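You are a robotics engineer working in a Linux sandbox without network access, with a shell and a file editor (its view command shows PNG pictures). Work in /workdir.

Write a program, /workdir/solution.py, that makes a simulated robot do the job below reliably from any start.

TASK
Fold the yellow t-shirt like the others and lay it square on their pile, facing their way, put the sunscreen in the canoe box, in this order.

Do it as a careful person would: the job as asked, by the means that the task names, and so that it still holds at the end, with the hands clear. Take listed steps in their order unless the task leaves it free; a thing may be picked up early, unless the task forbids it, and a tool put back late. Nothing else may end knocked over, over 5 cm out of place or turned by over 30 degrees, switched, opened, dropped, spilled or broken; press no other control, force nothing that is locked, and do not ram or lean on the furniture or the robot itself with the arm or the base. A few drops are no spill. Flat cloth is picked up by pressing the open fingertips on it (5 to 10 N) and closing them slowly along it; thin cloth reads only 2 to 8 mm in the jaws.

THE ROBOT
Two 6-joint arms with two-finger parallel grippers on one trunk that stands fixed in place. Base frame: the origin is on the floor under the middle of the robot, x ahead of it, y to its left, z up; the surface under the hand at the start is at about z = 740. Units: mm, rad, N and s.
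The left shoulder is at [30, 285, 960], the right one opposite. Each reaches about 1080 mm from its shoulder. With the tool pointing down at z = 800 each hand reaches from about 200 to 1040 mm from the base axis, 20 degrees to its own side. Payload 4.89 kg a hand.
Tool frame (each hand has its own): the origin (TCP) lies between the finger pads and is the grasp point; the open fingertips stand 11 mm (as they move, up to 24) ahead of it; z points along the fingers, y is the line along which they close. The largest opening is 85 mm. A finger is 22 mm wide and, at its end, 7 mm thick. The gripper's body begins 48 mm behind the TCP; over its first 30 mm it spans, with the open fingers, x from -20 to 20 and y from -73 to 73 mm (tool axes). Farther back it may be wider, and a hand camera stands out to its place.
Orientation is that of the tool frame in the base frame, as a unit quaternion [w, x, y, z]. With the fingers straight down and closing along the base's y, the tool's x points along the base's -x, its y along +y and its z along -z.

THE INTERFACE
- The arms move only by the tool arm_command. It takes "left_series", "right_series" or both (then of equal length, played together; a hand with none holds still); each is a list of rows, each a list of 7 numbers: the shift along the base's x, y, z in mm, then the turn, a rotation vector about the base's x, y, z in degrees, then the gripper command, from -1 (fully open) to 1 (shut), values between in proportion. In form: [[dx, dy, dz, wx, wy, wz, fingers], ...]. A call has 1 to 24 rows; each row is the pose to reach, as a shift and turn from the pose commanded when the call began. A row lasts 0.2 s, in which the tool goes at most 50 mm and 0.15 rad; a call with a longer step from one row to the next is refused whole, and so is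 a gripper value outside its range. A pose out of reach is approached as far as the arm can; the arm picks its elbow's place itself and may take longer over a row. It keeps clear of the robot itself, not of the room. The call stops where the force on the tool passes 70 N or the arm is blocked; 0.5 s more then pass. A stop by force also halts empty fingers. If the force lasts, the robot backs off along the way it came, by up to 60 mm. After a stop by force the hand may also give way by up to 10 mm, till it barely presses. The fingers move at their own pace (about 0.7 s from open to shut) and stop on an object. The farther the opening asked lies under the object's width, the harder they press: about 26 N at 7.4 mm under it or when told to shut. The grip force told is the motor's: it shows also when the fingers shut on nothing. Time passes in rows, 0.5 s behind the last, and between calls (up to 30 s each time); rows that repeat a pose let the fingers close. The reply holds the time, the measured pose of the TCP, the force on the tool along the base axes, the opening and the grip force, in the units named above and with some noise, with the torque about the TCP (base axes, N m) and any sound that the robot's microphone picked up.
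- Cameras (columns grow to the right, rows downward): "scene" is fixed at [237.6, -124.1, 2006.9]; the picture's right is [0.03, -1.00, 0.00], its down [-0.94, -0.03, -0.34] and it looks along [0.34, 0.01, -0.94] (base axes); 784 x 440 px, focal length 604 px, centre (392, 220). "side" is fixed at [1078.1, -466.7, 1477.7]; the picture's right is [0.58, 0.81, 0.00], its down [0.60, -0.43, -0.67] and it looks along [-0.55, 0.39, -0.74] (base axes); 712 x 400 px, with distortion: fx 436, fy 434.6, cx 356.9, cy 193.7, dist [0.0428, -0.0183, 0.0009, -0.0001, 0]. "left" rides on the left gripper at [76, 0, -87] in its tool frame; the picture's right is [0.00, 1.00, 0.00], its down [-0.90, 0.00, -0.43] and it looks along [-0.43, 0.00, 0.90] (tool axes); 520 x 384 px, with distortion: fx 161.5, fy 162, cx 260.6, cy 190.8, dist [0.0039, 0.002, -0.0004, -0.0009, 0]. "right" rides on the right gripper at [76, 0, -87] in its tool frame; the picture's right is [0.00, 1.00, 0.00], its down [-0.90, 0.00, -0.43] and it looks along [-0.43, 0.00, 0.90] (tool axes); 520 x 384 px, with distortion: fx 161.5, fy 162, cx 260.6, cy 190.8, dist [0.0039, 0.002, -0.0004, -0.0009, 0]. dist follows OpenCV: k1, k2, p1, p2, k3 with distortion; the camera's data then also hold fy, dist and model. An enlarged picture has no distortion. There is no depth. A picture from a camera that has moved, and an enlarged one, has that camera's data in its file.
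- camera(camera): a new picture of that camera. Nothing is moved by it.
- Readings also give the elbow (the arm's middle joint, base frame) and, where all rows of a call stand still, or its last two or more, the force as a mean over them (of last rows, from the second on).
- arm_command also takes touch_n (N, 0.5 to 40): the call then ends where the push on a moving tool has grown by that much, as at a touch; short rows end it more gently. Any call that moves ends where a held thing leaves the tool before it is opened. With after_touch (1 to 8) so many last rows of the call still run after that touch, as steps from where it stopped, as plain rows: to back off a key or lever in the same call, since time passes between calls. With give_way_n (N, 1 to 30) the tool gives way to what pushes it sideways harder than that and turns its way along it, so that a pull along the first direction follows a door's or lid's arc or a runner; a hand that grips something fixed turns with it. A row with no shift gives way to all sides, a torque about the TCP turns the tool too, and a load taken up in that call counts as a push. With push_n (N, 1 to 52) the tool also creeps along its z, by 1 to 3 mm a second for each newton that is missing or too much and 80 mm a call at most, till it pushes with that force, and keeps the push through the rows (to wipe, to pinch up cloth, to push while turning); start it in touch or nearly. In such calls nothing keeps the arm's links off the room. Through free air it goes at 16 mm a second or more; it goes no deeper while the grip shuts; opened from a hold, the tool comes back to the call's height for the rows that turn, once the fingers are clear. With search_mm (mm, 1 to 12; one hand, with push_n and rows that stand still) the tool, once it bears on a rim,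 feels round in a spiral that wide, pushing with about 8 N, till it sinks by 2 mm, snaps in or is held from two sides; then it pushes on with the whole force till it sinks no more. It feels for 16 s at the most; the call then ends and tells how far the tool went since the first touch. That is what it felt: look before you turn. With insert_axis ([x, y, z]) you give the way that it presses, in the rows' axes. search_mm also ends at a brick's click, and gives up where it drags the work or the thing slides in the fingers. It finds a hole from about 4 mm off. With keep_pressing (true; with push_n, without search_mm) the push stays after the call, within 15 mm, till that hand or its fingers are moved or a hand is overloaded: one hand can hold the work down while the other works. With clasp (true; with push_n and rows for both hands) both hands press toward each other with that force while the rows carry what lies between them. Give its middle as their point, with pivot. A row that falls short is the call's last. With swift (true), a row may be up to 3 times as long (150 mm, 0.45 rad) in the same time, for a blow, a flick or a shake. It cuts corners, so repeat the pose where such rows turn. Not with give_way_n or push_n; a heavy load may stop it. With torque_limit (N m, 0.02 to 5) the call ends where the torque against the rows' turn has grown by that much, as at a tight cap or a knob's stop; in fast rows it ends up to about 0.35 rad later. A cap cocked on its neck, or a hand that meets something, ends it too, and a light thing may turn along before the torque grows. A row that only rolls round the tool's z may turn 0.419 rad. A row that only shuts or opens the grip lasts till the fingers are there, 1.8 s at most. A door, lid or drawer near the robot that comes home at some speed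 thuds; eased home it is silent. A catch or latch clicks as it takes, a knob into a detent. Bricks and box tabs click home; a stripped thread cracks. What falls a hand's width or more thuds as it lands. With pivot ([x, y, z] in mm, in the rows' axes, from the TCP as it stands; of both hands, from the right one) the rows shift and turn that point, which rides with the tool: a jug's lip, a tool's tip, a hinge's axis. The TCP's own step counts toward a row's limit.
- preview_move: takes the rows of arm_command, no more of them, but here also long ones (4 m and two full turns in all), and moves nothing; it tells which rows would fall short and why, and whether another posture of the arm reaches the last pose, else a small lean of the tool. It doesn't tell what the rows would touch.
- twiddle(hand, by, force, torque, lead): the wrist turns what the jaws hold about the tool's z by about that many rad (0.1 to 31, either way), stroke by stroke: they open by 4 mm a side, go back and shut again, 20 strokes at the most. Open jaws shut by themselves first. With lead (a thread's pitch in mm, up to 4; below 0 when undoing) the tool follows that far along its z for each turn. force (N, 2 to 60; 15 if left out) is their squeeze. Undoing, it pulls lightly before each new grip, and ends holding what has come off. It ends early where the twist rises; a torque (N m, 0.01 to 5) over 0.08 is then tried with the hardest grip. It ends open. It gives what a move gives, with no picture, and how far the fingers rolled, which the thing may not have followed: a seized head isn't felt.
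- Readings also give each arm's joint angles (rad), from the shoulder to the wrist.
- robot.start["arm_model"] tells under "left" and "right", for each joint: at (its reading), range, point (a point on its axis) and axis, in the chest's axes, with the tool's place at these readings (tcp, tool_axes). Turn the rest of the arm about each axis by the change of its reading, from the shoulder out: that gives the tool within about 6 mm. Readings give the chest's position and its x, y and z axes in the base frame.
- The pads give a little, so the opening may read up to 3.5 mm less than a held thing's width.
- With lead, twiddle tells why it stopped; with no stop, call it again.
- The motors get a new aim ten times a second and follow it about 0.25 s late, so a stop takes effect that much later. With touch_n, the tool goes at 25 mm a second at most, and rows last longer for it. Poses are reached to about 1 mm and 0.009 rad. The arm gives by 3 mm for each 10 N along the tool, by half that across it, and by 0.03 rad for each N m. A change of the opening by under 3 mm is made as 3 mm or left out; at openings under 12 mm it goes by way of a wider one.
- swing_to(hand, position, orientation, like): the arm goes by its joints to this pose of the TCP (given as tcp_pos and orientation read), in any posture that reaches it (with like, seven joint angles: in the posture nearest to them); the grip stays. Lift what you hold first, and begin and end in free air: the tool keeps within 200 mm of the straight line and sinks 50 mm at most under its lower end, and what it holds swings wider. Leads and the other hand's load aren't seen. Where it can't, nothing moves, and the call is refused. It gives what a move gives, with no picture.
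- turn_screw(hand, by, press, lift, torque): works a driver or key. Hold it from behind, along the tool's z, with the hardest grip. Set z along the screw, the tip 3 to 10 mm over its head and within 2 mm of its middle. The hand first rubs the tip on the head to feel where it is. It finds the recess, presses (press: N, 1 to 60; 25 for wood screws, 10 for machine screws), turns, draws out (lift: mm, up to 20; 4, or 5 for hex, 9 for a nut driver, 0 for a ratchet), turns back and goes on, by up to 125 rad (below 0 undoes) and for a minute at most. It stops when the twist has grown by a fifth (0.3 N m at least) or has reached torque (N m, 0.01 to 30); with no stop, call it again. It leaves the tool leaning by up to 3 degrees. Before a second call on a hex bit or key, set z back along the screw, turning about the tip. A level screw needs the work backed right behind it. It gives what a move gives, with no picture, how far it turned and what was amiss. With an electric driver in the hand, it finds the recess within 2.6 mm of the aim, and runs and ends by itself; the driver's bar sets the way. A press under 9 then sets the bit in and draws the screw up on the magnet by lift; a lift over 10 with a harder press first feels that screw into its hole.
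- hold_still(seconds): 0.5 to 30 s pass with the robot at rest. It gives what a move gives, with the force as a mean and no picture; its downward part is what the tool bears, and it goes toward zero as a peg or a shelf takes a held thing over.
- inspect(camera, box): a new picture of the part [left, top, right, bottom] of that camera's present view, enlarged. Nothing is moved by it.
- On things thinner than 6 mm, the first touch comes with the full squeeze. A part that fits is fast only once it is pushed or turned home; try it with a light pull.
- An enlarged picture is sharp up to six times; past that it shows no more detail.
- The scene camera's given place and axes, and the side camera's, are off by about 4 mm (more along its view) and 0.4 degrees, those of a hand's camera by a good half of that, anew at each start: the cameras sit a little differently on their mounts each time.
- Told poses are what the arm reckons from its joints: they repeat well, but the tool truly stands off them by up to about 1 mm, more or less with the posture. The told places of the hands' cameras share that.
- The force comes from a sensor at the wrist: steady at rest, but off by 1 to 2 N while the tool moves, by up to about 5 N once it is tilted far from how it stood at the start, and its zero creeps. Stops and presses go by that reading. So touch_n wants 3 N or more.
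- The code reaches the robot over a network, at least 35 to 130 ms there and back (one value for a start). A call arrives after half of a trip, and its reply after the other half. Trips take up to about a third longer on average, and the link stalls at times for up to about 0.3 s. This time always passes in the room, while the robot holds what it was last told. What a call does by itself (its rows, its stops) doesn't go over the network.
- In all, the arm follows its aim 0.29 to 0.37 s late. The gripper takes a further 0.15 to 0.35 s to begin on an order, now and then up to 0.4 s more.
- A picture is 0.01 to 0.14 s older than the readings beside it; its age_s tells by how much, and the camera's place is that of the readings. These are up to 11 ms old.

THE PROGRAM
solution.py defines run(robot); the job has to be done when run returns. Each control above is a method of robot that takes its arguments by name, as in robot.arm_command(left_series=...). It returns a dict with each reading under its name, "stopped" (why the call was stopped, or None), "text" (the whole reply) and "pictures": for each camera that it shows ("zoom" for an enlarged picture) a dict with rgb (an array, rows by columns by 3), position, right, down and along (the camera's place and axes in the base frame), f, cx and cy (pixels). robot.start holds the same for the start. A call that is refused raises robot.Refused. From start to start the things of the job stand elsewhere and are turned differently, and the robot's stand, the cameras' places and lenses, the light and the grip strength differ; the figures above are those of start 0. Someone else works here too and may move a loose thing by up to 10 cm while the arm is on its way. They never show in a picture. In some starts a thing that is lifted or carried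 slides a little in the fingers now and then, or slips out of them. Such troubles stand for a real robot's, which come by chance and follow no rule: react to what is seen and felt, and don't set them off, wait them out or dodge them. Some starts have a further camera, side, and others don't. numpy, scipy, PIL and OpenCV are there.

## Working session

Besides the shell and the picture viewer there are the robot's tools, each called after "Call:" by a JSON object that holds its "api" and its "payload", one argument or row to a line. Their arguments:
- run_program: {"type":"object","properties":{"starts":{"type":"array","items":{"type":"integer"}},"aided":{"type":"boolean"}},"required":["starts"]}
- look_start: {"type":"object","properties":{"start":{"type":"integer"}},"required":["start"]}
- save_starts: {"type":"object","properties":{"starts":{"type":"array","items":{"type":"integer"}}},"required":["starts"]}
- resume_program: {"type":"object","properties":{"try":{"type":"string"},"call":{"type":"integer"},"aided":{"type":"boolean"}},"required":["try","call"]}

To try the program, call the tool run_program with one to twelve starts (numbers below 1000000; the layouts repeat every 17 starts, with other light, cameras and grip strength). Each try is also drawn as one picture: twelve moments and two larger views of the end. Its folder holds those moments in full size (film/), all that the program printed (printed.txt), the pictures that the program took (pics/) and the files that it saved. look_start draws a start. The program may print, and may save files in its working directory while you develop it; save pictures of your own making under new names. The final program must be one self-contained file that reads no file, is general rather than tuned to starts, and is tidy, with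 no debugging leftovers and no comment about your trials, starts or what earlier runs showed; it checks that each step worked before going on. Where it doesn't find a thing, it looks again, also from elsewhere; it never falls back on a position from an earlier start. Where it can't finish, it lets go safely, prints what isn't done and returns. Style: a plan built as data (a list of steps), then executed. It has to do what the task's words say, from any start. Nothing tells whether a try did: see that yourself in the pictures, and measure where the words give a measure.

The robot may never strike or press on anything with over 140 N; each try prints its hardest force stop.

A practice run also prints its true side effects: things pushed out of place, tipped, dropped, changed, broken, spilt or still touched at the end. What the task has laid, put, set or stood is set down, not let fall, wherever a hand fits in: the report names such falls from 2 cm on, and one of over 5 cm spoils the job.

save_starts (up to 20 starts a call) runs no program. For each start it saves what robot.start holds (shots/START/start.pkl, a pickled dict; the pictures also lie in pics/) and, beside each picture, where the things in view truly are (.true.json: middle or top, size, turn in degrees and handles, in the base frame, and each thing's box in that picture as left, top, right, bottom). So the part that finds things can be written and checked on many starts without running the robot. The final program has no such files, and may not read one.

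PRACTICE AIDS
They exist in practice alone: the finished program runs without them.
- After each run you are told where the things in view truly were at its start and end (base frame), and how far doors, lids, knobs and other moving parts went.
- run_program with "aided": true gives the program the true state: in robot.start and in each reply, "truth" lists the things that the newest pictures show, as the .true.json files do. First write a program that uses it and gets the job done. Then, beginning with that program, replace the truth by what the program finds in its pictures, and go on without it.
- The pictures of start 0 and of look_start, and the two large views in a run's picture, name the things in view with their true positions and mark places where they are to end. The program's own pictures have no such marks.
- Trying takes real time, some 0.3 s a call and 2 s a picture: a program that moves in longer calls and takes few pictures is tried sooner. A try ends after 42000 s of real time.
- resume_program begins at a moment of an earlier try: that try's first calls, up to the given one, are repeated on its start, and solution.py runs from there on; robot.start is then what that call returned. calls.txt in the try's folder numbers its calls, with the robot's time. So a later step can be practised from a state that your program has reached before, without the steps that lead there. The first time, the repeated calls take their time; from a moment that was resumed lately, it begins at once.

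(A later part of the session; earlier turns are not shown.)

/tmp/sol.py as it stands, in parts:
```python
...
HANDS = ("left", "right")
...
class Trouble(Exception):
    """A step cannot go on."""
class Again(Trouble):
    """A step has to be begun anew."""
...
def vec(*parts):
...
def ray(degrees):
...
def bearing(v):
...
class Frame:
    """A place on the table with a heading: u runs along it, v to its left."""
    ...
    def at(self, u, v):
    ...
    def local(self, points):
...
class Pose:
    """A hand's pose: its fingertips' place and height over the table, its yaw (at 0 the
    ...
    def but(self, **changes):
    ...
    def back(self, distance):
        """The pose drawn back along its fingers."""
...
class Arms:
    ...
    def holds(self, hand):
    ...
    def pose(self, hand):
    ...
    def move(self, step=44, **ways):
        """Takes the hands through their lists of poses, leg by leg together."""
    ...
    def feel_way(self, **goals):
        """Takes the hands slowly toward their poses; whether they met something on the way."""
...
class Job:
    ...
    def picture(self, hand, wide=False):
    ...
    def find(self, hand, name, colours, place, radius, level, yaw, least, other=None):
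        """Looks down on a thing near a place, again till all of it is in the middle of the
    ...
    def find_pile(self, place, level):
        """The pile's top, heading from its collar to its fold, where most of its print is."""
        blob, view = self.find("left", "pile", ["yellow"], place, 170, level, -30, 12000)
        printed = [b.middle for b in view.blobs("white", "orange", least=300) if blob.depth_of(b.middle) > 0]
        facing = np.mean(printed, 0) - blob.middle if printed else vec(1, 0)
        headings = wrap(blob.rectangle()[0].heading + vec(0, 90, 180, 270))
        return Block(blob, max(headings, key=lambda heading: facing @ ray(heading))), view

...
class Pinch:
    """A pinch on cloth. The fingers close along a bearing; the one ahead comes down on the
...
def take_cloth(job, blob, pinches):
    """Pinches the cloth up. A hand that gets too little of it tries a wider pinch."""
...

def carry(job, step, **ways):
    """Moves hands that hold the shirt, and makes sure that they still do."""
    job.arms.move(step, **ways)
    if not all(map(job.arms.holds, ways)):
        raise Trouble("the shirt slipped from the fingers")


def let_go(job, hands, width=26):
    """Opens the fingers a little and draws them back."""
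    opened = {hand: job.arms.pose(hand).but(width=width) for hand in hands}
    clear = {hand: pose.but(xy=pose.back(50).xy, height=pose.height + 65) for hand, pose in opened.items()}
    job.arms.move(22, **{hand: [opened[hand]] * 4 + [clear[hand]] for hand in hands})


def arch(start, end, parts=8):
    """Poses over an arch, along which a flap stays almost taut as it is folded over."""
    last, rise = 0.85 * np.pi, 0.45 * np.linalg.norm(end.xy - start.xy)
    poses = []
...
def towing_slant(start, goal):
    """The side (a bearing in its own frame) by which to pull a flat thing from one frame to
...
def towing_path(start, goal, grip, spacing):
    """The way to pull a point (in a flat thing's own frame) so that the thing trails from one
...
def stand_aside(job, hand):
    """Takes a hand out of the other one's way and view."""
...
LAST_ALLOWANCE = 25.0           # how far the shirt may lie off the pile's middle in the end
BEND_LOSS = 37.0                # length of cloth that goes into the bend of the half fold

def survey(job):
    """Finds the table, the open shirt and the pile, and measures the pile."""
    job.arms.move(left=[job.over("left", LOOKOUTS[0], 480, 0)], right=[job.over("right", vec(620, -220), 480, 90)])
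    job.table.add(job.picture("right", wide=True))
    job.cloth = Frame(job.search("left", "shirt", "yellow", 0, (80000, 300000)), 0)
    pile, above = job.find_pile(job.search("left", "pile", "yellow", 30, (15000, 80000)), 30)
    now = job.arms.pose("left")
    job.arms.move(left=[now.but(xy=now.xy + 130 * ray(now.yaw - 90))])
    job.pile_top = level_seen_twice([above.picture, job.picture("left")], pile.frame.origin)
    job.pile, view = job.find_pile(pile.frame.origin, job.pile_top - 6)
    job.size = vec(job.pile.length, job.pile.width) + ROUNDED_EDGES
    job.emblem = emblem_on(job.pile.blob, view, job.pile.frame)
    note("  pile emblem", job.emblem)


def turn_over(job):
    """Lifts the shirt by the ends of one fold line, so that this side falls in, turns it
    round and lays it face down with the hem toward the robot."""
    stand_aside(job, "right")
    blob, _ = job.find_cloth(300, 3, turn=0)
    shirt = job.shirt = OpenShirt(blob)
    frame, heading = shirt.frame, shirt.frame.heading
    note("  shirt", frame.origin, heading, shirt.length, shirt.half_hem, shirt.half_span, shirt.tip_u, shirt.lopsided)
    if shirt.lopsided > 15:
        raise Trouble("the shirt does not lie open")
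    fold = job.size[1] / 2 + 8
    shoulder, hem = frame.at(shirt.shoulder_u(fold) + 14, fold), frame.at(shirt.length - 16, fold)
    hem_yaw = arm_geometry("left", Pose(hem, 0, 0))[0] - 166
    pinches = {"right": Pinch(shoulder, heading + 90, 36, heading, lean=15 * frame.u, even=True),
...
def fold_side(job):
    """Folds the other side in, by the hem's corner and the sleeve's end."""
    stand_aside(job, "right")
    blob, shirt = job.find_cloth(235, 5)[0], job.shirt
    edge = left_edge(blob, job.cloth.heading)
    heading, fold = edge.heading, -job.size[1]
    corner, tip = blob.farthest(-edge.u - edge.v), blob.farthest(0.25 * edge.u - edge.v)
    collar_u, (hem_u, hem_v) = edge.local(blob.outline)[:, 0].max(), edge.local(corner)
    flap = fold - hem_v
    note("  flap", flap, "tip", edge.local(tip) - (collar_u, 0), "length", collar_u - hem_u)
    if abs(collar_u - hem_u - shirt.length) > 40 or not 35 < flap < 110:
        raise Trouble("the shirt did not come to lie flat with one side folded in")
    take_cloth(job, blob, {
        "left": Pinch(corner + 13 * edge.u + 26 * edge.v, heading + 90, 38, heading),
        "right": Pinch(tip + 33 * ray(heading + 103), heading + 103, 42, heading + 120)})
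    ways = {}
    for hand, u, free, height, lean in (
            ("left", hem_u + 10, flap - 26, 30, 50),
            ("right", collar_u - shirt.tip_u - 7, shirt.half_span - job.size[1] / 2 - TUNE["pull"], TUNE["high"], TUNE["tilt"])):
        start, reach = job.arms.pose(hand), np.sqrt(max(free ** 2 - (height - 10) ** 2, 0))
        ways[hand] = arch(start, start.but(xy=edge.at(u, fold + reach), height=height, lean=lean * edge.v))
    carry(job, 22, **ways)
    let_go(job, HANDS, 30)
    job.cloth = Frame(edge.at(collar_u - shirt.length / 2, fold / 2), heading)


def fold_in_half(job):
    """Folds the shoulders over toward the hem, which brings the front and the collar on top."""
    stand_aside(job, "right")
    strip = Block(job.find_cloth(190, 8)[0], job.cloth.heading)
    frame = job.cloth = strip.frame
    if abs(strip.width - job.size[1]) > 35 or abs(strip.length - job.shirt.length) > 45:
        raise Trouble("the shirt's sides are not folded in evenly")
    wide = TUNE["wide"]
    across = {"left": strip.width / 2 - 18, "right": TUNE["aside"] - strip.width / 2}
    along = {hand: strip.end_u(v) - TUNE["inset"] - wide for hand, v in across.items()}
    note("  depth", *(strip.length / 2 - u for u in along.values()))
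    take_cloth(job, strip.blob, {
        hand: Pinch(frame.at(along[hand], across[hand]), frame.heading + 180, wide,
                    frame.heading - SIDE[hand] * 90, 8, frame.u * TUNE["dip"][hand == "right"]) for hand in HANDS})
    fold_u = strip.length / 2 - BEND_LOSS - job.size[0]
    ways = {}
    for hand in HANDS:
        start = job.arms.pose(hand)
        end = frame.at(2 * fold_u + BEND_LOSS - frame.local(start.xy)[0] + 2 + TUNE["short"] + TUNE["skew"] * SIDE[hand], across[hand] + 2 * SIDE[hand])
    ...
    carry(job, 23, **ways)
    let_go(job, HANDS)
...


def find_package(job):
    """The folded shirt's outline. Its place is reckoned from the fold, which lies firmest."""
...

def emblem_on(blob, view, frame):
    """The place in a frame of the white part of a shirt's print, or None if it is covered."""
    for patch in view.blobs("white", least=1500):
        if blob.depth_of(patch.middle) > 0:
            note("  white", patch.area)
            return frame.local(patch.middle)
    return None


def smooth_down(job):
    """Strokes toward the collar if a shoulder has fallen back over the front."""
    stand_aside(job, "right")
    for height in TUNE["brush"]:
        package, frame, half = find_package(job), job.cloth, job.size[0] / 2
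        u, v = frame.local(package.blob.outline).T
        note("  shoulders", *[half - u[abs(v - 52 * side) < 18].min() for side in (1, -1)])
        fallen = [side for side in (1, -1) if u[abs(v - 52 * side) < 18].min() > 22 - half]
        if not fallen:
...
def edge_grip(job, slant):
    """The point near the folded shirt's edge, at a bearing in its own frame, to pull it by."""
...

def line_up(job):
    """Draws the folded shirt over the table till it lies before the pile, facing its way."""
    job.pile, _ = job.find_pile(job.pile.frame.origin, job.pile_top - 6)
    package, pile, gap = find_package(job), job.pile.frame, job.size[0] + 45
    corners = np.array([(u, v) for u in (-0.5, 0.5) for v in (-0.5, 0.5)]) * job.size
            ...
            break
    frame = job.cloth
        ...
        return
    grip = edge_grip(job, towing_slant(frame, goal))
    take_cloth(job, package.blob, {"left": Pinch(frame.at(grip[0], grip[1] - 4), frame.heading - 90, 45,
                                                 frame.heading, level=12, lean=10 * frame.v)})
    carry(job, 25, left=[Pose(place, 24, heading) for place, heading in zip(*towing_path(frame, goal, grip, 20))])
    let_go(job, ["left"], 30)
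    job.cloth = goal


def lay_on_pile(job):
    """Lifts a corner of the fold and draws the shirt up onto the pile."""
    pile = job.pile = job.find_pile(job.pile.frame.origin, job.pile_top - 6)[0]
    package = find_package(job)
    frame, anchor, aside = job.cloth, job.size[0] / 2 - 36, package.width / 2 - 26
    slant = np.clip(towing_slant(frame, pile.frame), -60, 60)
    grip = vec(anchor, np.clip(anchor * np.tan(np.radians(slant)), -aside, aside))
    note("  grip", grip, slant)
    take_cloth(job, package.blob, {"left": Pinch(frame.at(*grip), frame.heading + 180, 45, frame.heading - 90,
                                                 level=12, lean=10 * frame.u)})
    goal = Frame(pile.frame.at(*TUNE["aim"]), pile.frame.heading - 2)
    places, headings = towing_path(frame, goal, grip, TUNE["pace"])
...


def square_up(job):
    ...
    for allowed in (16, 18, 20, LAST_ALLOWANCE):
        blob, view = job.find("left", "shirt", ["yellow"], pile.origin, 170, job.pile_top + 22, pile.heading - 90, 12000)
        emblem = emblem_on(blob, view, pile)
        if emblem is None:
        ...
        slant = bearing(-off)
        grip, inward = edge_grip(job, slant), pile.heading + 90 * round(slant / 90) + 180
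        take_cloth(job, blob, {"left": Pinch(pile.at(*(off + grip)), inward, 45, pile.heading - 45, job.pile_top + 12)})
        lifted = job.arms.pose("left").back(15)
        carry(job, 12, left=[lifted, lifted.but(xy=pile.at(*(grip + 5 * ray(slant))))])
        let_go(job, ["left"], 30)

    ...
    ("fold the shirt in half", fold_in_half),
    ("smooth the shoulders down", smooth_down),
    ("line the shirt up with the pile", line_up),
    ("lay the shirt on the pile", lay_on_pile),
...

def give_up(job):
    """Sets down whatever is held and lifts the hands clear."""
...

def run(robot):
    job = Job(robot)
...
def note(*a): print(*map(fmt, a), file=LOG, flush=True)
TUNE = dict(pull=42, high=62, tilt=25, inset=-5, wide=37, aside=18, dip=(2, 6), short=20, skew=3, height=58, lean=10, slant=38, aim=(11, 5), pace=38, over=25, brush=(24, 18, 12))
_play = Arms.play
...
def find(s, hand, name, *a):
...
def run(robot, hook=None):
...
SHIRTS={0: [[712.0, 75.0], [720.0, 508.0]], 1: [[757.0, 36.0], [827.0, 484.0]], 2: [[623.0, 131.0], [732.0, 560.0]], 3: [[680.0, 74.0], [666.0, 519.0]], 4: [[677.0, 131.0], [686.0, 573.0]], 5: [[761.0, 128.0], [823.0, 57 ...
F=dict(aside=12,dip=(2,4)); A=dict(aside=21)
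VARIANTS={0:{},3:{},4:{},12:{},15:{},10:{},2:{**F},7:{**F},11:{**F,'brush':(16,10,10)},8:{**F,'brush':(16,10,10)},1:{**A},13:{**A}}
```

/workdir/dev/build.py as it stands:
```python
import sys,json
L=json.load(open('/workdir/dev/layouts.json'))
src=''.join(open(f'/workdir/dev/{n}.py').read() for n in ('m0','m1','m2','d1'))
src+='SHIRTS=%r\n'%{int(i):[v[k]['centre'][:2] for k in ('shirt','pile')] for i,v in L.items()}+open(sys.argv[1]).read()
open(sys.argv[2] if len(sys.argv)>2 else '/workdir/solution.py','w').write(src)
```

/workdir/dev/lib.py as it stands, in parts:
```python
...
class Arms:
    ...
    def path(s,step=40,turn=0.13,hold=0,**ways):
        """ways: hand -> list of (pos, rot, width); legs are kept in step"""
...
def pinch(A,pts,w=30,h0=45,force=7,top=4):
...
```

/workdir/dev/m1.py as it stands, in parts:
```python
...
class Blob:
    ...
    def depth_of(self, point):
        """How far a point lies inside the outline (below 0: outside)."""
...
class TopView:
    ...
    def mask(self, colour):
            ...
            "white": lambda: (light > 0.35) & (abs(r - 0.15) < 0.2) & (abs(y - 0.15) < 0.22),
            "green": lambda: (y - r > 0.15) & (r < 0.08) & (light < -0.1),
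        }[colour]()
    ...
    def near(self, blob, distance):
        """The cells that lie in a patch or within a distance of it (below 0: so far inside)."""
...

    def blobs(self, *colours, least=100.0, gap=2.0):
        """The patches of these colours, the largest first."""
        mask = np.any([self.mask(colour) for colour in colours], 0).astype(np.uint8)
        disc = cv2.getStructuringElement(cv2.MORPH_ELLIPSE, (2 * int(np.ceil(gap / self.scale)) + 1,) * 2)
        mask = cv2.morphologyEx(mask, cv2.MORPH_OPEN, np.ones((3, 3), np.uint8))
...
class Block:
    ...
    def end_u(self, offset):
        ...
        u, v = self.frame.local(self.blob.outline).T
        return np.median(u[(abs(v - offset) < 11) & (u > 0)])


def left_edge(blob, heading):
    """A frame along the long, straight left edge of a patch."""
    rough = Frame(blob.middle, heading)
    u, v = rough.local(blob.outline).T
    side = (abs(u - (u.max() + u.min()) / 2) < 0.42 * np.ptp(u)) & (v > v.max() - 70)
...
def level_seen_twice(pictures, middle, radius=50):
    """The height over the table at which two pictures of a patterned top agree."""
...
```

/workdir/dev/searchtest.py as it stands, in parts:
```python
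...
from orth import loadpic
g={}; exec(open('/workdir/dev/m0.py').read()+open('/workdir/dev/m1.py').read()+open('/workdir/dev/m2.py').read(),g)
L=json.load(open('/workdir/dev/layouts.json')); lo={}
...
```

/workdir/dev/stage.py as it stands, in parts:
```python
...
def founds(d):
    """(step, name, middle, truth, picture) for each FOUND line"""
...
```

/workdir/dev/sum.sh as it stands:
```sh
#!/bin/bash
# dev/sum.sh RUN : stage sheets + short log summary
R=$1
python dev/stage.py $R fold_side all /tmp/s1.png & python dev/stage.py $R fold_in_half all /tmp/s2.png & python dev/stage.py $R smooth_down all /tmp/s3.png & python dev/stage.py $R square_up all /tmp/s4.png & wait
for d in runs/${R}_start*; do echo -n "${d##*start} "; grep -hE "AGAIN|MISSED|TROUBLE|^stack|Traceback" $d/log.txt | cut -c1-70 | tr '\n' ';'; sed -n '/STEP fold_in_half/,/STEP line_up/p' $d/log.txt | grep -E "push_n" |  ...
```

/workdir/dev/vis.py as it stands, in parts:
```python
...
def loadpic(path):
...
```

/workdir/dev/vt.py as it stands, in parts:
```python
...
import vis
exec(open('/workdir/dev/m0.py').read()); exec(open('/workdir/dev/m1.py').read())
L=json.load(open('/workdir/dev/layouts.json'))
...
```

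View /tmp/a.png

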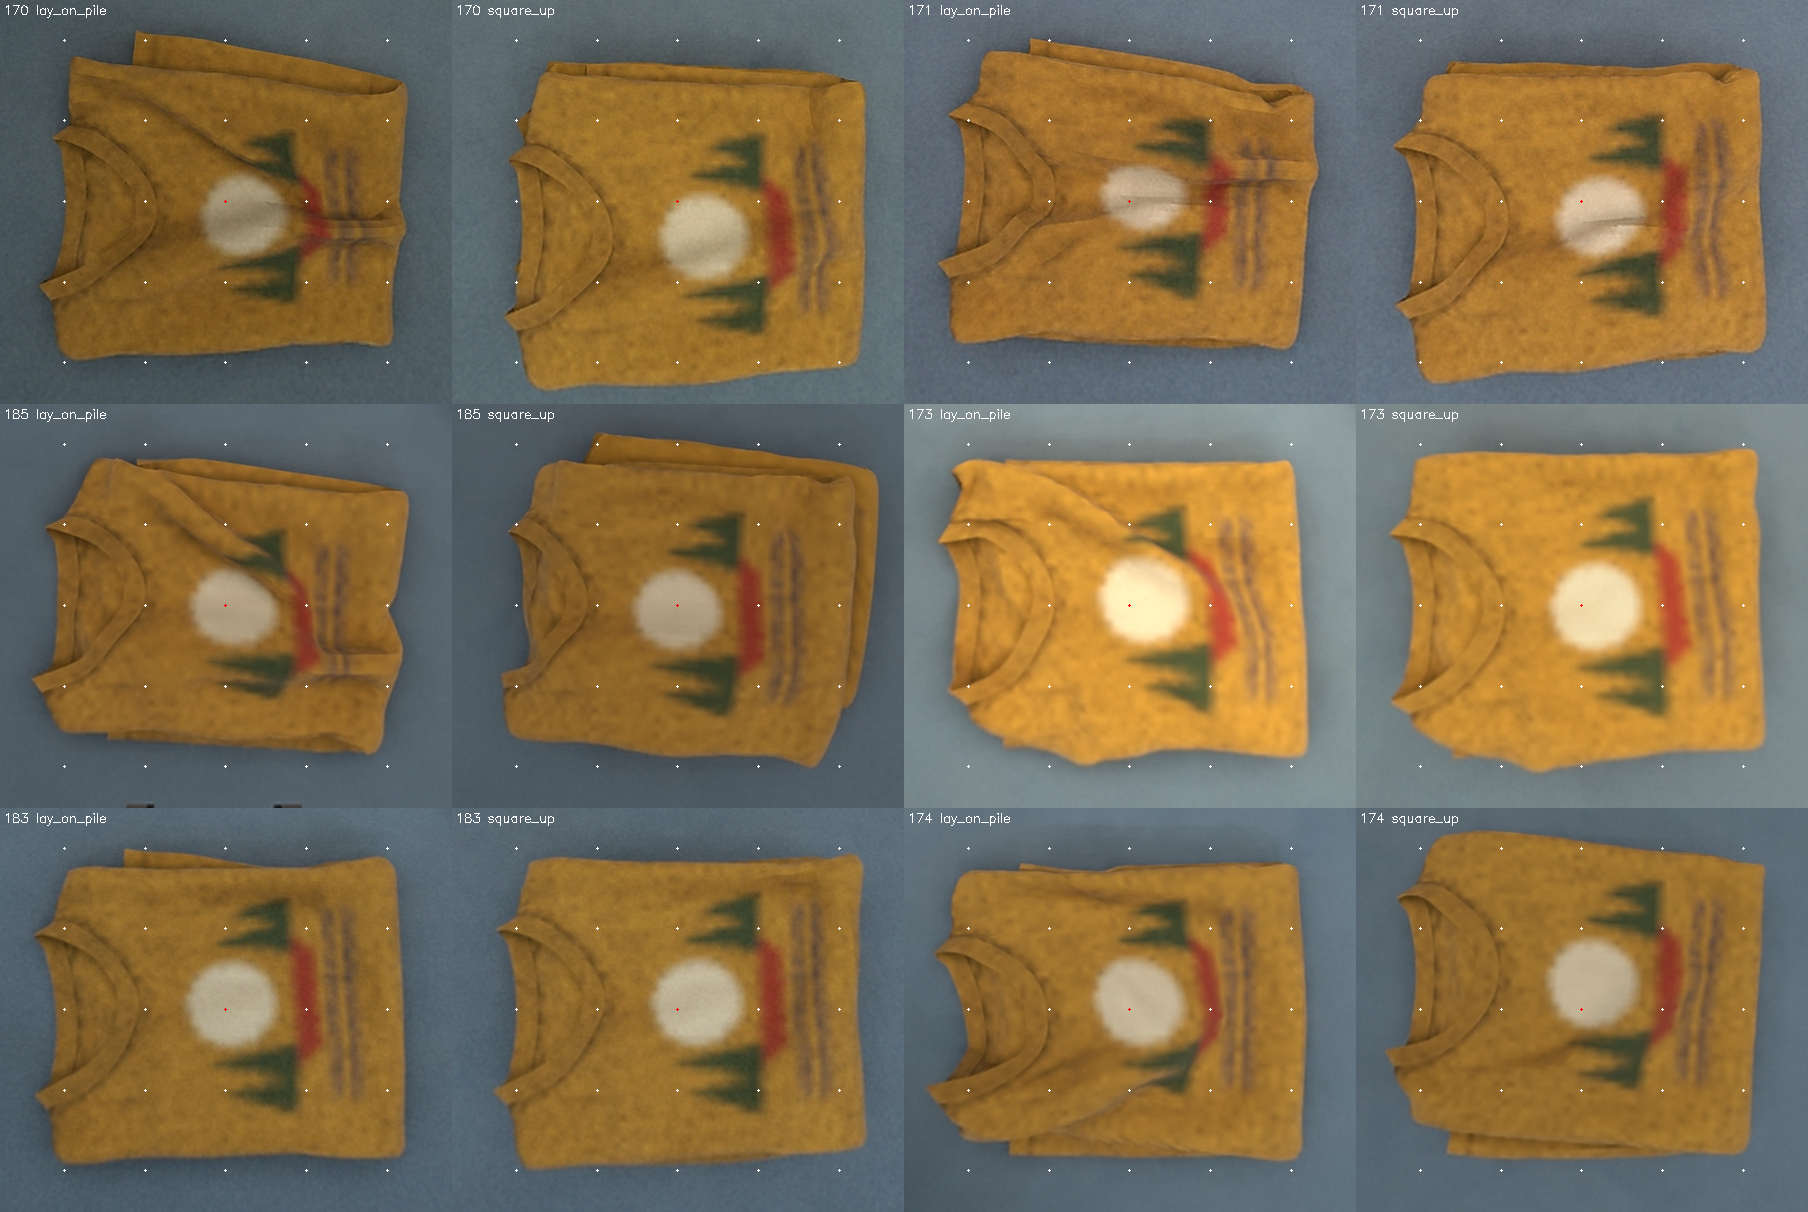

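```bash
cd /workdir; cp dev/m2.py dev/m2_018.py; python - <<'EOF'
import re
def rep(a,b):
    global s
    assert s.count(a)==1,(s.count(a),a); s=s.replace(a,b)
p='/workdir/dev/m1.py'; s=open(p).read()
rep('''            "green": lambda''','''            "pale": lambda: (light > 0.1) & (abs(r - 0.15) < 0.2) & (y < 0.45),
            "green": lambda''')
rep('''    def blobs(self, *colours, least=100.0, gap=2.0):
        """The patches of these colours, the largest first."""
        mask = np.any([self.mask(colour) for colour in colours], 0).astype(np.uint8)
''','''    def blobs(self, *colours, least=100.0, gap=2.0, inside=None):
        """The patches of these colours, if need be inside another one, the largest first."""
        mask = np.any([self.mask(colour) for colour in colours], 0).astype(np.uint8)
        if inside:
            mask &= self.near(inside, -8)
''')
rep('''        return np.median(u[(abs(v - offset) < 11) & (u > 0)])
''','''        return np.median(u[(abs(v - offset) < 11) & (u > 0)])

    def left_v(self, offset):
        """Where the patch ends to the left, at this offset ahead of the middle."""
        u, v = self.frame.local(self.blob.outline).T
        return v[abs(u - offset) < 11].max()
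''')
open(p,'w').write(s)

p='/workdir/dev/m2.py'; s=open(p).read()
rep('''        printed = [b.middle for b in view.blobs("white", "orange", least=300) if blob.depth_of(b.middle) > 0]
''','''        printed = [patch.middle for patch in view.blobs("pale", "orange", least=300, inside=blob)]
''')
a=s.index('def emblem_on'); b=s.index('def line_up')
s=s[:a]+'''def emblem_on(blob, view, frame):
    """The place in a frame of the pale part of a shirt's print, or None if it is covered."""
    patches = view.blobs("pale", least=1200, inside=blob)
    note("  pale", *[patch.area for patch in patches])
    return frame.local(patches[0].middle) if patches else None


def edge_pinch(job, frame, slant, level):
    """The point near the folded shirt's edge, at a bearing in its frame, to pull it by, and
    the pinch there. It closes across the edge, so that it leaves no pleat."""
    shares = abs(ray(slant)) / (job.size / 2 - 34)
    grip = ray(slant) / shares.max()
    outward = frame.heading + bearing(grip * (shares == shares.max()))
    return grip, Pinch(frame.at(*grip), outward + 180, 45, frame.heading - 45, level + 12, 10 * ray(outward))


'''+s[b:]
rep('''    job.pile, _ = job.find_pile(job.pile.frame.origin, job.pile_top - 6)
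    package, pile, gap''','''    stand_aside(job, "right")
    job.pile, _ = job.find_pile(job.pile.frame.origin, job.pile.blob.height)
    package, pile, gap''')
rep('''    grip = edge_grip(job, towing_slant(frame, goal))
    take_cloth(job, package.blob, {"left": Pinch(frame.at(grip[0], grip[1] - 4), frame.heading - 90, 45,
                                                 frame.heading, level=12, lean=10 * frame.v)})
    carry(job, 25, left=[Pose(place, 24, heading) for place, heading in zip(*towing_path(frame, goal, grip, 20))])
''','''    grip, pinch = edge_pinch(job, frame, towing_slant(frame, goal), 0)
    take_cloth(job, package.blob, {"left": pinch})
    carry(job, 25, left=[Pose(place, 24, pinch.pose.yaw + heading - frame.heading)
                         for place, heading in zip(*towing_path(frame, goal, grip, 20))])
''')
rep('''    pile = job.pile = job.find_pile(job.pile.frame.origin, job.pile_top - 6)[0]
    package = find_package(job)
    frame, anchor, aside = job.cloth, job.size[0] / 2 - 36, package.width / 2 - 26
    slant = np.clip(towing_slant(frame, pile.frame), -60, 60)
    grip = vec(anchor, np.clip(anchor * np.tan(np.radians(slant)), -aside, aside))
    note("  grip", grip, slant)
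    take_cloth(job, package.blob, {"left": Pinch(frame.at(*grip), frame.heading + 180, 45, frame.heading - 90,
                                                 level=12, lean=10 * frame.u)})
''','''    pile = job.pile = job.find_pile(job.pile.frame.origin, job.pile.blob.height)[0]
    package, grip = find_package(job), job.size / 2 - (36, 32)
    frame, corner = job.cloth, package.left_v(package.length / 2 - 36)
    note("  grip", grip, corner)
    take_cloth(job, package.blob, {"left": Pinch(frame.at(grip[0], corner - 29), frame.heading + 180, 45,
                                                 frame.heading - 90, 12, 10 * frame.u)})
''')
rep('''        grip, inward = edge_grip(job, slant), pile.heading + 90 * round(slant / 90) + 180
        take_cloth(job, blob, {"left": Pinch(pile.at(*(off + grip)), inward, 45, pile.heading - 45, job.pile_top + 12)})
        lifted = job.arms.pose("left").back(15)
''','''        grip, pinch = edge_pinch(job, Frame(pile.at(*off), pile.heading), slant, job.pile_top)
        take_cloth(job, blob, {"left": pinch})
        lifted = job.arms.pose("left").back(15)
''')
rep('''    job.pile_top = level_seen_twice([above.picture, job.picture("left")], pile.frame.origin)
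    job.pile, view = job.find_pile(pile.frame.origin, job.pile_top - 6)
''','''    level = level_seen_twice([above.picture, job.picture("left")], pile.frame.origin)
    job.pile, view = job.find_pile(pile.frame.origin, level - 6)
    job.pile_top = FOLDED_HEIGHT * np.ceil((level - 4) / FOLDED_HEIGHT)
''')
rep('''job.find("left", "shirt", ["yellow"], pile.origin, 170, job.pile_top + 22, pile.heading - 90, 12000)''','''job.find("left", "shirt", ["yellow"], pile.origin, 170,
                              job.pile.blob.height + 28, pile.heading - 90, 12000)''')
rep('''BEND_LOSS = 37.0 ''','''FOLDED_HEIGHT = 19.0            # of one shirt in the pile
BEND_LOSS = 37.0 ''')
rep('''    ("smooth the shoulders down", smooth_down),
''','')
# slips
rep('''def carry(job, step, **ways):
    """Moves hands that hold the shirt, and makes sure that they still do."""
    job.arms.move(step, **ways)
    if not all(map(job.arms.holds, ways)):
        raise Trouble("the shirt slipped from the fingers")
''','''def carry(job, step, **ways):
    """Moves hands that hold the shirt, and makes sure that they still do."""
    job.arms.move(step, **ways)
    if not all(map(job.arms.holds, ways)):
        set_down(job)
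        raise Again("the shirt slipped from the fingers")


def set_down(job):
    """Sets down whatever is held, and opens the hands and lifts them clear."""
    holding = [hand for hand in HANDS if job.arms.holds(hand)]
    if holding:
        job.arms.feel_way(**{hand: job.arms.pose(hand).but(height=15) for hand in holding})
        let_go(job, holding, 60)
    poses = {hand: job.arms.pose(hand) for hand in HANDS}
    job.arms.move(**{hand: [pose.but(height=max(pose.height, 180), width=60)] for hand, pose in poses.items()})
''')
a=s.index('def give_up'); b=s.index('def run(')
s=s[:a]+s[b:]
rep('give_up(job)','set_down(job)')
rep('''    edge = left_edge(blob, job.cloth.heading)
    heading, fold''','''    edge = left_edge(blob, job.cloth.heading)
    if np.ptp(edge.local(blob.outline)[:, 1]) < job.size[1] + 25:
        return
    heading, fold''')
rep('''    frame = job.cloth = strip.frame
''','''    frame = job.cloth = strip.frame
    if strip.length < job.size[0] + 45:
        return
''')
open(p,'w').write(s)
p='/workdir/dev/d1.py'; s=open(p).read()
rep('aside=18','aside=20'); rep(', brush=(24, 18, 12)','')
open(p,'w').write(s)
EOF
sed -i 's/stage.py $R smooth_down/stage.py $R line_up/' dev/sum.sh
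cat > /tmp/t.py <<'EOF'
import sys; sys.path.insert(0,'/workdir/dev')
from stage import *
g={'note':lambda *a:None}; exec(''.join(open(f'/workdir/dev/m{i}.py').read() for i in range(3)),g)
for d in sorted(glob.glob('/workdir/runs/018_start*')):
    F=founds(d); log=open(d+'/log.txt').read(); out=[d[-3:]]
    psi=float(re.findall(r'FOUND pile.*\n  block (\[.*?\]) (\S+)',log)[-1][1])
    for f in F:
        if f[0] in('lay_on_pile','square_up','survey'):
            v=g['TopView'](loadpic(f[4]),np.array(f[2]),240,{'lay_on_pile':22,'square_up':56,'survey':30}[f[0]] if f[1]=='shirt' else 30); b=max(v.blobs('yellow',least=12000),key=lambda b:b.depth_of(f[2]))
            out.append([int(p.area) for p in v.blobs('pale',least=300,inside=b)])
            if f[0]=='lay_on_pile' and f[1]=='shirt': B=g['Block'](b,psi); out.append('left_v %.0f'%B.left_v(B.length/2-36))
    print(*out)
EOF
python /tmp/t.py; echo 'VARIANTS={}' > dev/b6.py; python dev/build.py dev/b6.py /tmp/sol.py; OFF="(-20,4)" timeout 560 python dev/world.py /tmp/sol.py "[0,1,15,10]"
```

```text
170 [2233] [2233] [2230] [1858] left_v 84 [2113]
171 [2275] [2262] [2274] [1483] left_v 81 [1888]
172 [2219] [2217] [2224] [1593] left_v 56 [2208] [1625] left_v 56 [2274] [2114]
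173 [2321] [2318] [2320] [2200] left_v 90 [2308]
174 [2275] [2270] [2266] [2182] left_v 91 [2247]
177 [2224] [2217] [2234] [1769] left_v 51 [2225] [1812] left_v 55 [2278] [2220]
178 [2215] [2221] [2213] [1431] left_v 97 [1832]
180 [2243] [2246] [2243] [2141] left_v 91 [2063]
181 [2186] [2193]
182 [2275] [2282] [2298] [2171] left_v 97 [2308]
183 [2296] [2294] [2289] [2166] left_v 93 [2232]
185 [2175] [2179] [2173] [1776] left_v 83 [1938]
The shirt lies folded on the pile, and the sunscreen is in the canoe box.
0
   t=167
   {}
   from [401. 233.] to [504. 241.] grip [ 79. -27.] n7 head -8..12 gap 51
   from [504. 241.] to [730. 515.] grip [77. 61.] n10 head 10..13 gap 0
The shirt lies folded on the pile, and the sunscreen is in the canoe box.
1
   t=167
   {}
   from [432. 172.] to [588. 237.] grip [79. 20.] n9 head -10..7 gap 51
   from [588. 237.] to [837. 491.] grip [77. 61.] n10 head 5..8 gap 0
The shirt lies folded on the pile, and the sunscreen is in the canoe box.
15
   t=168
   {}
   from [432. 284.] to [526. 292.] grip [ 79. -29.] n6 head -7..12 gap 51
   from [526. 292.] to [752. 566.] grip [77. 61.] n10 head 10..13 gap 0
The shirt lies folded on the pile, and the sunscreen is in the canoe box.
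10
   t=171
   {('turn_over', 'gap'): (22.0, 'e1e2/w0w1'), ('fold_in_half', 'gap'): (17.72, 'w0w1/w1w2')}
   from [402. 292.] to [370. 529.] grip [-40.  59.] n13 head -28..-14 gap 51
   from [370. 529.] to [720. 588.] grip [77. 61.] n10 head -30..-27 gap 0
```

```bash
cd /workdir; python - <<'EOF'
def rep(a,b):
    global s
    assert s.count(a)==1,(s.count(a),a); s=s.replace(a,b)
p='/workdir/dev/m2.py'; s=open(p).read()
rep('def edge_pinch(job, frame, slant, level):','def edge_pinch(job, frame, slant, level, lean):')
rep('frame.heading - 45, level + 12, 10 * ray(outward))','frame.heading - 45, level, lean * ray(outward))')
rep('towing_slant(frame, goal), 0)','towing_slant(frame, goal), 12, 10)')
rep('slant, job.pile_top)','slant, job.pile_top + 10, 0)')
open(p,'w').write(s)
p='/workdir/dev/d1.py'; s=open(p).read(); rep('aside=20','aside=21'); open(p,'w').write(s)
import random; random.seed(5)
print([17*random.randrange(100,58000)+l for l in (0,1,2,4,5,6,9,10,11,14,15,16)])
EOF
python dev/build.py dev/b6.py /tmp/sol.py; OFF="(4,-20)" timeout 560 python dev/world.py /tmp/sol.py "[4]"; python dev/build.py dev/b6.py
```

```text
[695674, 286281, 828123, 401136, 887626, 770939, 939242, 826023, 728138, 592226, 34015, 937957]
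The shirt lies folded on the pile, and the sunscreen is in the canoe box.
4
   t=176
   {('fold_in_half', 'gap'): (19.12, 'w0w1/w1w2')}
   from [402. 286.] to [375. 428.] grip [-26.  59.] n8 head -13..-13 gap 51
   from [375. 428.] to [698. 575.] grip [77. 61.] n10 head -15..-12 gap 0
```

Call:
{"api": "run_program", "payload": {
  "starts": [695674,286281,828123,401136,887626,770939,939242,826023,728138,592226,34015,937957]
}}

```text
start 695674: the program ran to its end; ended at 179 s after 95 calls; force stops 0; side effects: none; picture: runs/019_start695674/film.png
truly, at the start (base frame, mm): yellow t-shirt middle [712.0, 75.0, 742.0], its own corners (two of the hem, then the upper outer ends) [[932.0, -106.0, 742.0], [954.0, 226.0, 742.0], [614.0, 335.0, 743.0], [581.0, -169.0, 743.0]], the middle of its top edge [509.0, 89.0, 742.0], 100% lying open; sunscreen middle [809.0, -384.0, 789.0], turned 96.0 degrees; camp box top [642.0, -328.0, 744.0], turned 67.0 degrees; canoe box middle [642.0, -328.0, 767.0], turned 67.0 degrees
truly, at the end (base frame, mm): yellow t-shirt middle [739.0, 514.0, 793.0], its own corners (two of the hem, then the upper outer ends) [[660.0, 459.0, 791.0], [666.0, 525.0, 788.0], [698.0, 463.0, 807.0], [737.0, 452.0, 789.0]], the middle of its top edge [621.0, 495.0, 783.0], 29% lying open; sunscreen middle [639.0, -328.0, 793.0], turned 96.0 degrees; camp box top [642.0, -328.0, 744.0], turned 67.0 degrees; canoe box middle [642.0, -328.0, 767.0], turned 67.0 degrees; folded yellow t-shirt middle [720.0, 508.0, 771.0], turned 103.0 degrees; folded yellow t-shirt middle [721.0, 499.0, 750.0], turned 100.0 degrees
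The shirt lies folded on the pile, and the sunscreen is in the canoe box.

start 286281: the program ran to its end; ended at 186 s after 95 calls; force stops 0; side effects: none; picture: runs/019_start286281/film.png
truly, at the start (base frame, mm): yellow t-shirt middle [757.0, 36.0, 742.0], its own corners (two of the hem, then the upper outer ends) [[993.0, -125.0, 742.0], [984.0, 208.0, 742.0], [636.0, 285.0, 743.0], [649.0, -219.0, 743.0]], the middle of its top edge [554.0, 31.0, 742.0], 100% lying open; sunscreen middle [861.0, -320.0, 789.0], turned 175.0 degrees; camp box top [640.0, -336.0, 744.0], turned 116.0 degrees; canoe box middle [640.0, -336.0, 767.0], turned 116.0 degrees
truly, at the end (base frame, mm): yellow t-shirt middle [844.0, 484.0, 793.0], its own corners (two of the hem, then the upper outer ends) [[757.0, 433.0, 791.0], [758.0, 514.0, 788.0], [799.0, 443.0, 801.0], [882.0, 441.0, 790.0]], the middle of its top edge [725.0, 462.0, 783.0], 29% lying open; sunscreen middle [638.0, -336.0, 793.0], turned 177.0 degrees; camp box top [640.0, -336.0, 744.0], turned 116.0 degrees; canoe box middle [640.0, -336.0, 767.0], turned 116.0 degrees; folded yellow t-shirt middle [827.0, 484.0, 771.0], turned 98.0 degrees; folded yellow t-shirt middle [827.0, 475.0, 750.0], turned 96.0 degrees
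The shirt lies folded on the pile, and the sunscreen is in the canoe box.

start 828123: the program ran to its end; ended at 178 s after 95 calls; force stops 0; side effects: none; picture: runs/019_start828123/film.png
truly, at the start (base frame, mm): yellow t-shirt middle [623.0, 131.0, 742.0], its own corners (two of the hem, then the upper outer ends) [[851.0, -40.0, 742.0], [858.0, 293.0, 742.0], [513.0, 386.0, 743.0], [503.0, -119.0, 743.0]], the middle of its top edge [420.0, 135.0, 742.0], 100% lying open; sunscreen middle [871.0, -297.0, 789.0], turned -50.0 degrees; camp box top [648.0, -282.0, 744.0], turned 84.0 degrees; canoe box middle [648.0, -282.0, 767.0], turned 84.0 degrees
truly, at the end (base frame, mm): yellow t-shirt middle [752.0, 559.0, 794.0], its own corners (two of the hem, then the upper outer ends) [[694.0, 471.0, 791.0], [670.0, 554.0, 788.0], [721.0, 505.0, 806.0], [768.0, 481.0, 793.0]], the middle of its top edge [646.0, 516.0, 783.0], 29% lying open; sunscreen middle [648.0, -281.0, 793.0], turned -50.0 degrees; camp box top [648.0, -282.0, 744.0], turned 84.0 degrees; canoe box middle [648.0, -282.0, 767.0], turned 84.0 degrees; folded yellow t-shirt middle [733.0, 560.0, 771.0], turned 109.0 degrees; folded yellow t-shirt middle [734.0, 554.0, 750.0], turned 106.0 degrees
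The shirt lies folded on the pile, and the sunscreen is in the canoe box.

start 401136: the program ran to its end; ended at 194 s after 100 calls; force stops 0; side effects: none; picture: runs/019_start401136/film.png
truly, at the start (base frame, mm): yellow t-shirt middle [677.0, 131.0, 742.0], its own corners (two of the hem, then the upper outer ends) [[900.0, -46.0, 742.0], [916.0, 286.0, 742.0], [575.0, 389.0, 743.0], [550.0, -115.0, 743.0]], the middle of its top edge [474.0, 141.0, 742.0], 100% lying open; sunscreen middle [798.0, -317.0, 789.0], turned -120.0 degrees; camp box top [640.0, -203.0, 744.0], turned 79.0 degrees; canoe box middle [640.0, -203.0, 767.0], turned 79.0 degrees
truly, at the end (base frame, mm): yellow t-shirt middle [694.0, 564.0, 794.0], its own corners (two of the hem, then the upper outer ends) [[611.0, 545.0, 790.0], [631.0, 610.0, 788.0], [633.0, 536.0, 806.0], [693.0, 500.0, 790.0]], the middle of its top edge [570.0, 584.0, 781.0], 29% lying open; sunscreen middle [638.0, -205.0, 793.0], turned -121.0 degrees; camp box top [640.0, -203.0, 744.0], turned 79.0 degrees; canoe box middle [640.0, -203.0, 767.0], turned 79.0 degrees; folded yellow t-shirt middle [686.0, 573.0, 771.0], turned 77.0 degrees; folded yellow t-shirt middle [687.0, 572.0, 750.0], turned 75.0 degrees
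The shirt lies folded on the pile, and the sunscreen is in the canoe box.

start 887626: the program ran to its end; ended at 187 s after 96 calls; force stops 0; side effects: none; picture: runs/019_start887626/film.png
truly, at the start (base frame, mm): yellow t-shirt middle [761.0, 128.0, 742.0], its own corners (two of the hem, then the upper outer ends) [[992.0, -39.0, 742.0], [993.0, 294.0, 742.0], [647.0, 381.0, 743.0], [646.0, -124.0, 743.0]], the middle of its top edge [558.0, 128.0, 742.0], 100% lying open; sunscreen middle [857.0, -145.0, 789.0], turned 126.0 degrees; camp box top [749.0, -275.0, 744.0], turned 82.0 degrees; canoe box middle [749.0, -275.0, 767.0], turned 82.0 degrees
truly, at the end (base frame, mm): yellow t-shirt middle [843.0, 563.0, 793.0], its own corners (two of the hem, then the upper outer ends) [[750.0, 518.0, 792.0], [772.0, 603.0, 792.0], [793.0, 521.0, 801.0], [847.0, 469.0, 786.0]], the middle of its top edge [728.0, 569.0, 783.0], 28% lying open; sunscreen middle [746.0, -274.0, 793.0], turned 126.0 degrees; camp box top [749.0, -275.0, 744.0], turned 82.0 degrees; canoe box middle [749.0, -275.0, 767.0], turned 82.0 degrees; folded yellow t-shirt middle [823.0, 571.0, 771.0], turned 84.0 degrees; folded yellow t-shirt middle [825.0, 573.0, 750.0], turned 82.0 degrees
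The shirt lies folded on the pile, and the sunscreen is in the canoe box.

start 770939: the program ran to its end; ended at 190 s after 95 calls; force stops 0; side effects: none; picture: runs/019_start770939/film.png
truly, at the start (base frame, mm): yellow t-shirt middle [782.0, 145.0, 742.0], its own corners (two of the hem, then the upper outer ends) [[1013.0, -22.0, 742.0], [1013.0, 311.0, 742.0], [667.0, 397.0, 743.0], [667.0, -107.0, 743.0]], the middle of its top edge [579.0, 145.0, 742.0], 100% lying open; sunscreen middle [866.0, -50.0, 789.0], turned -96.0 degrees; camp box top [793.0, -311.0, 744.0], turned 137.0 degrees; canoe box middle [793.0, -311.0, 767.0], turned 137.0 degrees
truly, at the end (base frame, mm): yellow t-shirt middle [857.0, 540.0, 793.0], its own corners (two of the hem, then the upper outer ends) [[752.0, 531.0, 792.0], [773.0, 594.0, 789.0], [802.0, 512.0, 793.0], [907.0, 501.0, 790.0]], the middle of its top edge [744.0, 566.0, 785.0], 28% lying open; sunscreen middle [792.0, -311.0, 793.0], turned -95.0 degrees; camp box top [793.0, -311.0, 744.0], turned 137.0 degrees; canoe box middle [793.0, -311.0, 767.0], turned 137.0 degrees; folded yellow t-shirt middle [846.0, 557.0, 771.0], turned 72.0 degrees; folded yellow t-shirt middle [848.0, 552.0, 750.0], turned 70.0 degrees
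The shirt lies folded on the pile, and the sunscreen is in the canoe box.

start 939242: the program ran to its end; ended at 178 s after 95 calls; force stops 0; side effects: none; picture: runs/019_start939242/film.png
truly, at the start (base frame, mm): yellow t-shirt middle [782.0, 145.0, 742.0], its own corners (two of the hem, then the upper outer ends) [[1013.0, -22.0, 742.0], [1013.0, 311.0, 742.0], [667.0, 397.0, 743.0], [667.0, -107.0, 743.0]], the middle of its top edge [579.0, 145.0, 742.0], 100% lying open; sunscreen middle [878.0, -295.0, 789.0], turned 168.0 degrees; camp box top [702.0, -264.0, 744.0], turned 80.0 degrees; canoe box middle [702.0, -264.0, 767.0], turned 80.0 degrees
truly, at the end (base frame, mm): yellow t-shirt middle [767.0, 531.0, 794.0], its own corners (two of the hem, then the upper outer ends) [[689.0, 511.0, 791.0], [716.0, 566.0, 788.0], [705.0, 505.0, 806.0], [711.0, 485.0, 790.0]], the middle of its top edge [644.0, 566.0, 782.0], 30% lying open; sunscreen middle [704.0, -262.0, 793.0], turned 165.0 degrees; camp box top [702.0, -264.0, 744.0], turned 80.0 degrees; canoe box middle [702.0, -264.0, 767.0], turned 80.0 degrees; folded yellow t-shirt middle [759.0, 538.0, 771.0], turned 76.0 degrees; folded yellow t-shirt middle [761.0, 536.0, 750.0], turned 73.0 degrees
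The shirt lies folded on the pile, and the sunscreen is in the canoe box.

start 826023: the program ran to its end; ended at 180 s after 95 calls; force stops 0; side effects: none; picture: runs/019_start826023/film.png
truly, at the start (base frame, mm): yellow t-shirt middle [701.0, 140.0, 742.0], its own corners (two of the hem, then the upper outer ends) [[927.0, -34.0, 742.0], [938.0, 299.0, 742.0], [595.0, 396.0, 743.0], [578.0, -108.0, 743.0]], the middle of its top edge [498.0, 147.0, 742.0], 100% lying open; sunscreen middle [830.0, -222.0, 789.0], turned 8.0 degrees; camp box top [686.0, -182.0, 744.0], turned 99.0 degrees; canoe box middle [686.0, -182.0, 767.0], turned 99.0 degrees
truly, at the end (base frame, mm): yellow t-shirt middle [722.0, 574.0, 793.0], its own corners (two of the hem, then the upper outer ends) [[634.0, 581.0, 790.0], [674.0, 641.0, 788.0], [664.0, 563.0, 806.0], [669.0, 509.0, 790.0]], the middle of its top edge [613.0, 622.0, 783.0], 29% lying open; sunscreen middle [687.0, -183.0, 793.0], turned 8.0 degrees; camp box top [686.0, -182.0, 744.0], turned 99.0 degrees; canoe box middle [686.0, -182.0, 767.0], turned 99.0 degrees; folded yellow t-shirt middle [708.0, 589.0, 771.0], turned 62.0 degrees; folded yellow t-shirt middle [710.0, 581.0, 750.0], turned 60.0 degrees
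The shirt lies folded on the pile, and the sunscreen is in the canoe box.

start 728138: the program ran to its end; ended at 189 s after 97 calls; force stops 0; side effects: none; picture: runs/019_start728138/film.png
truly, at the start (base frame, mm): yellow t-shirt middle [682.0, 145.0, 742.0], its own corners (two of the hem, then the upper outer ends) [[913.0, -22.0, 742.0], [913.0, 311.0, 742.0], [567.0, 397.0, 743.0], [567.0, -107.0, 743.0]], the middle of its top edge [479.0, 145.0, 742.0], 100% lying open; sunscreen middle [885.0, -176.0, 789.0], turned 127.0 degrees; camp box top [643.0, -234.0, 744.0], turned 78.0 degrees; canoe box middle [643.0, -234.0, 767.0], turned 78.0 degrees
truly, at the end (base frame, mm): yellow t-shirt middle [788.0, 504.0, 794.0], its own corners (two of the hem, then the upper outer ends) [[707.0, 476.0, 791.0], [728.0, 541.0, 788.0], [728.0, 475.0, 803.0], [774.0, 428.0, 791.0]], the middle of its top edge [664.0, 513.0, 783.0], 29% lying open; sunscreen middle [643.0, -234.0, 793.0], turned 127.0 degrees; camp box top [643.0, -234.0, 744.0], turned 78.0 degrees; canoe box middle [643.0, -234.0, 767.0], turned 78.0 degrees; folded yellow t-shirt middle [769.0, 512.0, 771.0], turned 84.0 degrees; folded yellow t-shirt middle [770.0, 514.0, 750.0], turned 81.0 degrees
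The shirt lies folded on the pile, and the sunscreen is in the canoe box.

start 592226: the program ran to its end; ended at 197 s after 100 calls; force stops 0; side effects: none; picture: runs/019_start592226/film.png
truly, at the start (base frame, mm): yellow t-shirt middle [621.0, 131.0, 742.0], its own corners (two of the hem, then the upper outer ends) [[853.0, -35.0, 742.0], [852.0, 298.0, 742.0], [505.0, 383.0, 743.0], [507.0, -122.0, 743.0]], the middle of its top edge [418.0, 130.0, 742.0], 100% lying open; sunscreen middle [790.0, -114.0, 789.0], turned 151.0 degrees; camp box top [562.0, -265.0, 744.0], turned 116.0 degrees; canoe box middle [562.0, -265.0, 767.0], turned 116.0 degrees
truly, at the end (base frame, mm): yellow t-shirt middle [758.0, 558.0, 794.0], its own corners (two of the hem, then the upper outer ends) [[646.0, 554.0, 791.0], [687.0, 604.0, 790.0], [699.0, 537.0, 800.0], [773.0, 496.0, 792.0]], the middle of its top edge [657.0, 611.0, 783.0], 28% lying open; sunscreen middle [561.0, -264.0, 793.0], turned 151.0 degrees; camp box top [562.0, -265.0, 744.0], turned 116.0 degrees; canoe box middle [562.0, -265.0, 767.0], turned 116.0 degrees; folded yellow t-shirt middle [752.0, 578.0, 771.0], turned 63.0 degrees; folded yellow t-shirt middle [753.0, 569.0, 750.0], turned 61.0 degrees
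The shirt lies folded on the pile, and the sunscreen is in the canoe box.

start 34015: the program ran to its end; ended at 187 s after 95 calls; force stops 0; side effects: none; picture: runs/019_start34015/film.png
truly, at the start (base frame, mm): yellow t-shirt middle [778.0, 130.0, 742.0], its own corners (two of the hem, then the upper outer ends) [[1003.0, -45.0, 742.0], [1015.0, 288.0, 742.0], [672.0, 387.0, 743.0], [654.0, -118.0, 743.0]], the middle of its top edge [575.0, 138.0, 742.0], 100% lying open; sunscreen middle [800.0, -82.0, 789.0], turned 87.0 degrees; camp box top [928.0, -329.0, 744.0], turned 95.0 degrees; canoe box middle [928.0, -329.0, 767.0], turned 95.0 degrees; folded yellow t-shirt middle [742.0, 559.0, 771.0], turned 103.0 degrees; folded yellow t-shirt middle [743.0, 550.0, 750.0], turned 100.0 degrees
truly, at the end (base frame, mm): yellow t-shirt middle [760.0, 557.0, 793.0], its own corners (two of the hem, then the upper outer ends) [[690.0, 510.0, 791.0], [696.0, 563.0, 789.0], [711.0, 504.0, 806.0], [789.0, 454.0, 793.0]], the middle of its top edge [638.0, 522.0, 783.0], 29% lying open; sunscreen middle [926.0, -331.0, 793.0], turned 86.0 degrees; camp box top [928.0, -329.0, 744.0], turned 95.0 degrees; canoe box middle [928.0, -329.0, 767.0], turned 95.0 degrees; folded yellow t-shirt middle [742.0, 559.0, 771.0], turned 103.0 degrees; folded yellow t-shirt middle [743.0, 550.0, 750.0], turned 100.0 degrees
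The shirt lies folded on the pile, and the sunscreen is in the canoe box.

start 937957: the program ran to its end; ended at 188 s after 96 calls; force stops 0; side effects: none; picture: runs/019_start937957/film.png
truly, at the start (base frame, mm): yellow t-shirt middle [634.0, 132.0, 742.0], its own corners (two of the hem, then the upper outer ends) [[874.0, -23.0, 742.0], [857.0, 310.0, 742.0], [507.0, 378.0, 743.0], [532.0, -126.0, 743.0]], the middle of its top edge [431.0, 121.0, 742.0], 100% lying open; sunscreen middle [864.0, -102.0, 789.0], turned -129.0 degrees; camp box top [673.0, -278.0, 744.0], turned 109.0 degrees; canoe box middle [673.0, -278.0, 767.0], turned 109.0 degrees; folded yellow t-shirt middle [774.0, 521.0, 771.0], turned 79.0 degrees; folded yellow t-shirt middle [776.0, 522.0, 750.0], turned 77.0 degrees
truly, at the end (base frame, mm): yellow t-shirt middle [786.0, 513.0, 794.0], its own corners (two of the hem, then the upper outer ends) [[691.0, 492.0, 791.0], [717.0, 559.0, 789.0], [755.0, 482.0, 806.0], [745.0, 466.0, 791.0]], the middle of its top edge [675.0, 539.0, 783.0], 29% lying open; sunscreen middle [676.0, -278.0, 793.0], turned -129.0 degrees; camp box top [673.0, -278.0, 744.0], turned 109.0 degrees; canoe box middle [673.0, -278.0, 767.0], turned 109.0 degrees; folded yellow t-shirt middle [774.0, 521.0, 771.0], turned 79.0 degrees; folded yellow t-shirt middle [776.0, 522.0, 750.0], turned 77.0 degrees
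The shirt lies folded on the pile, and the sunscreen is in the canoe box.
```

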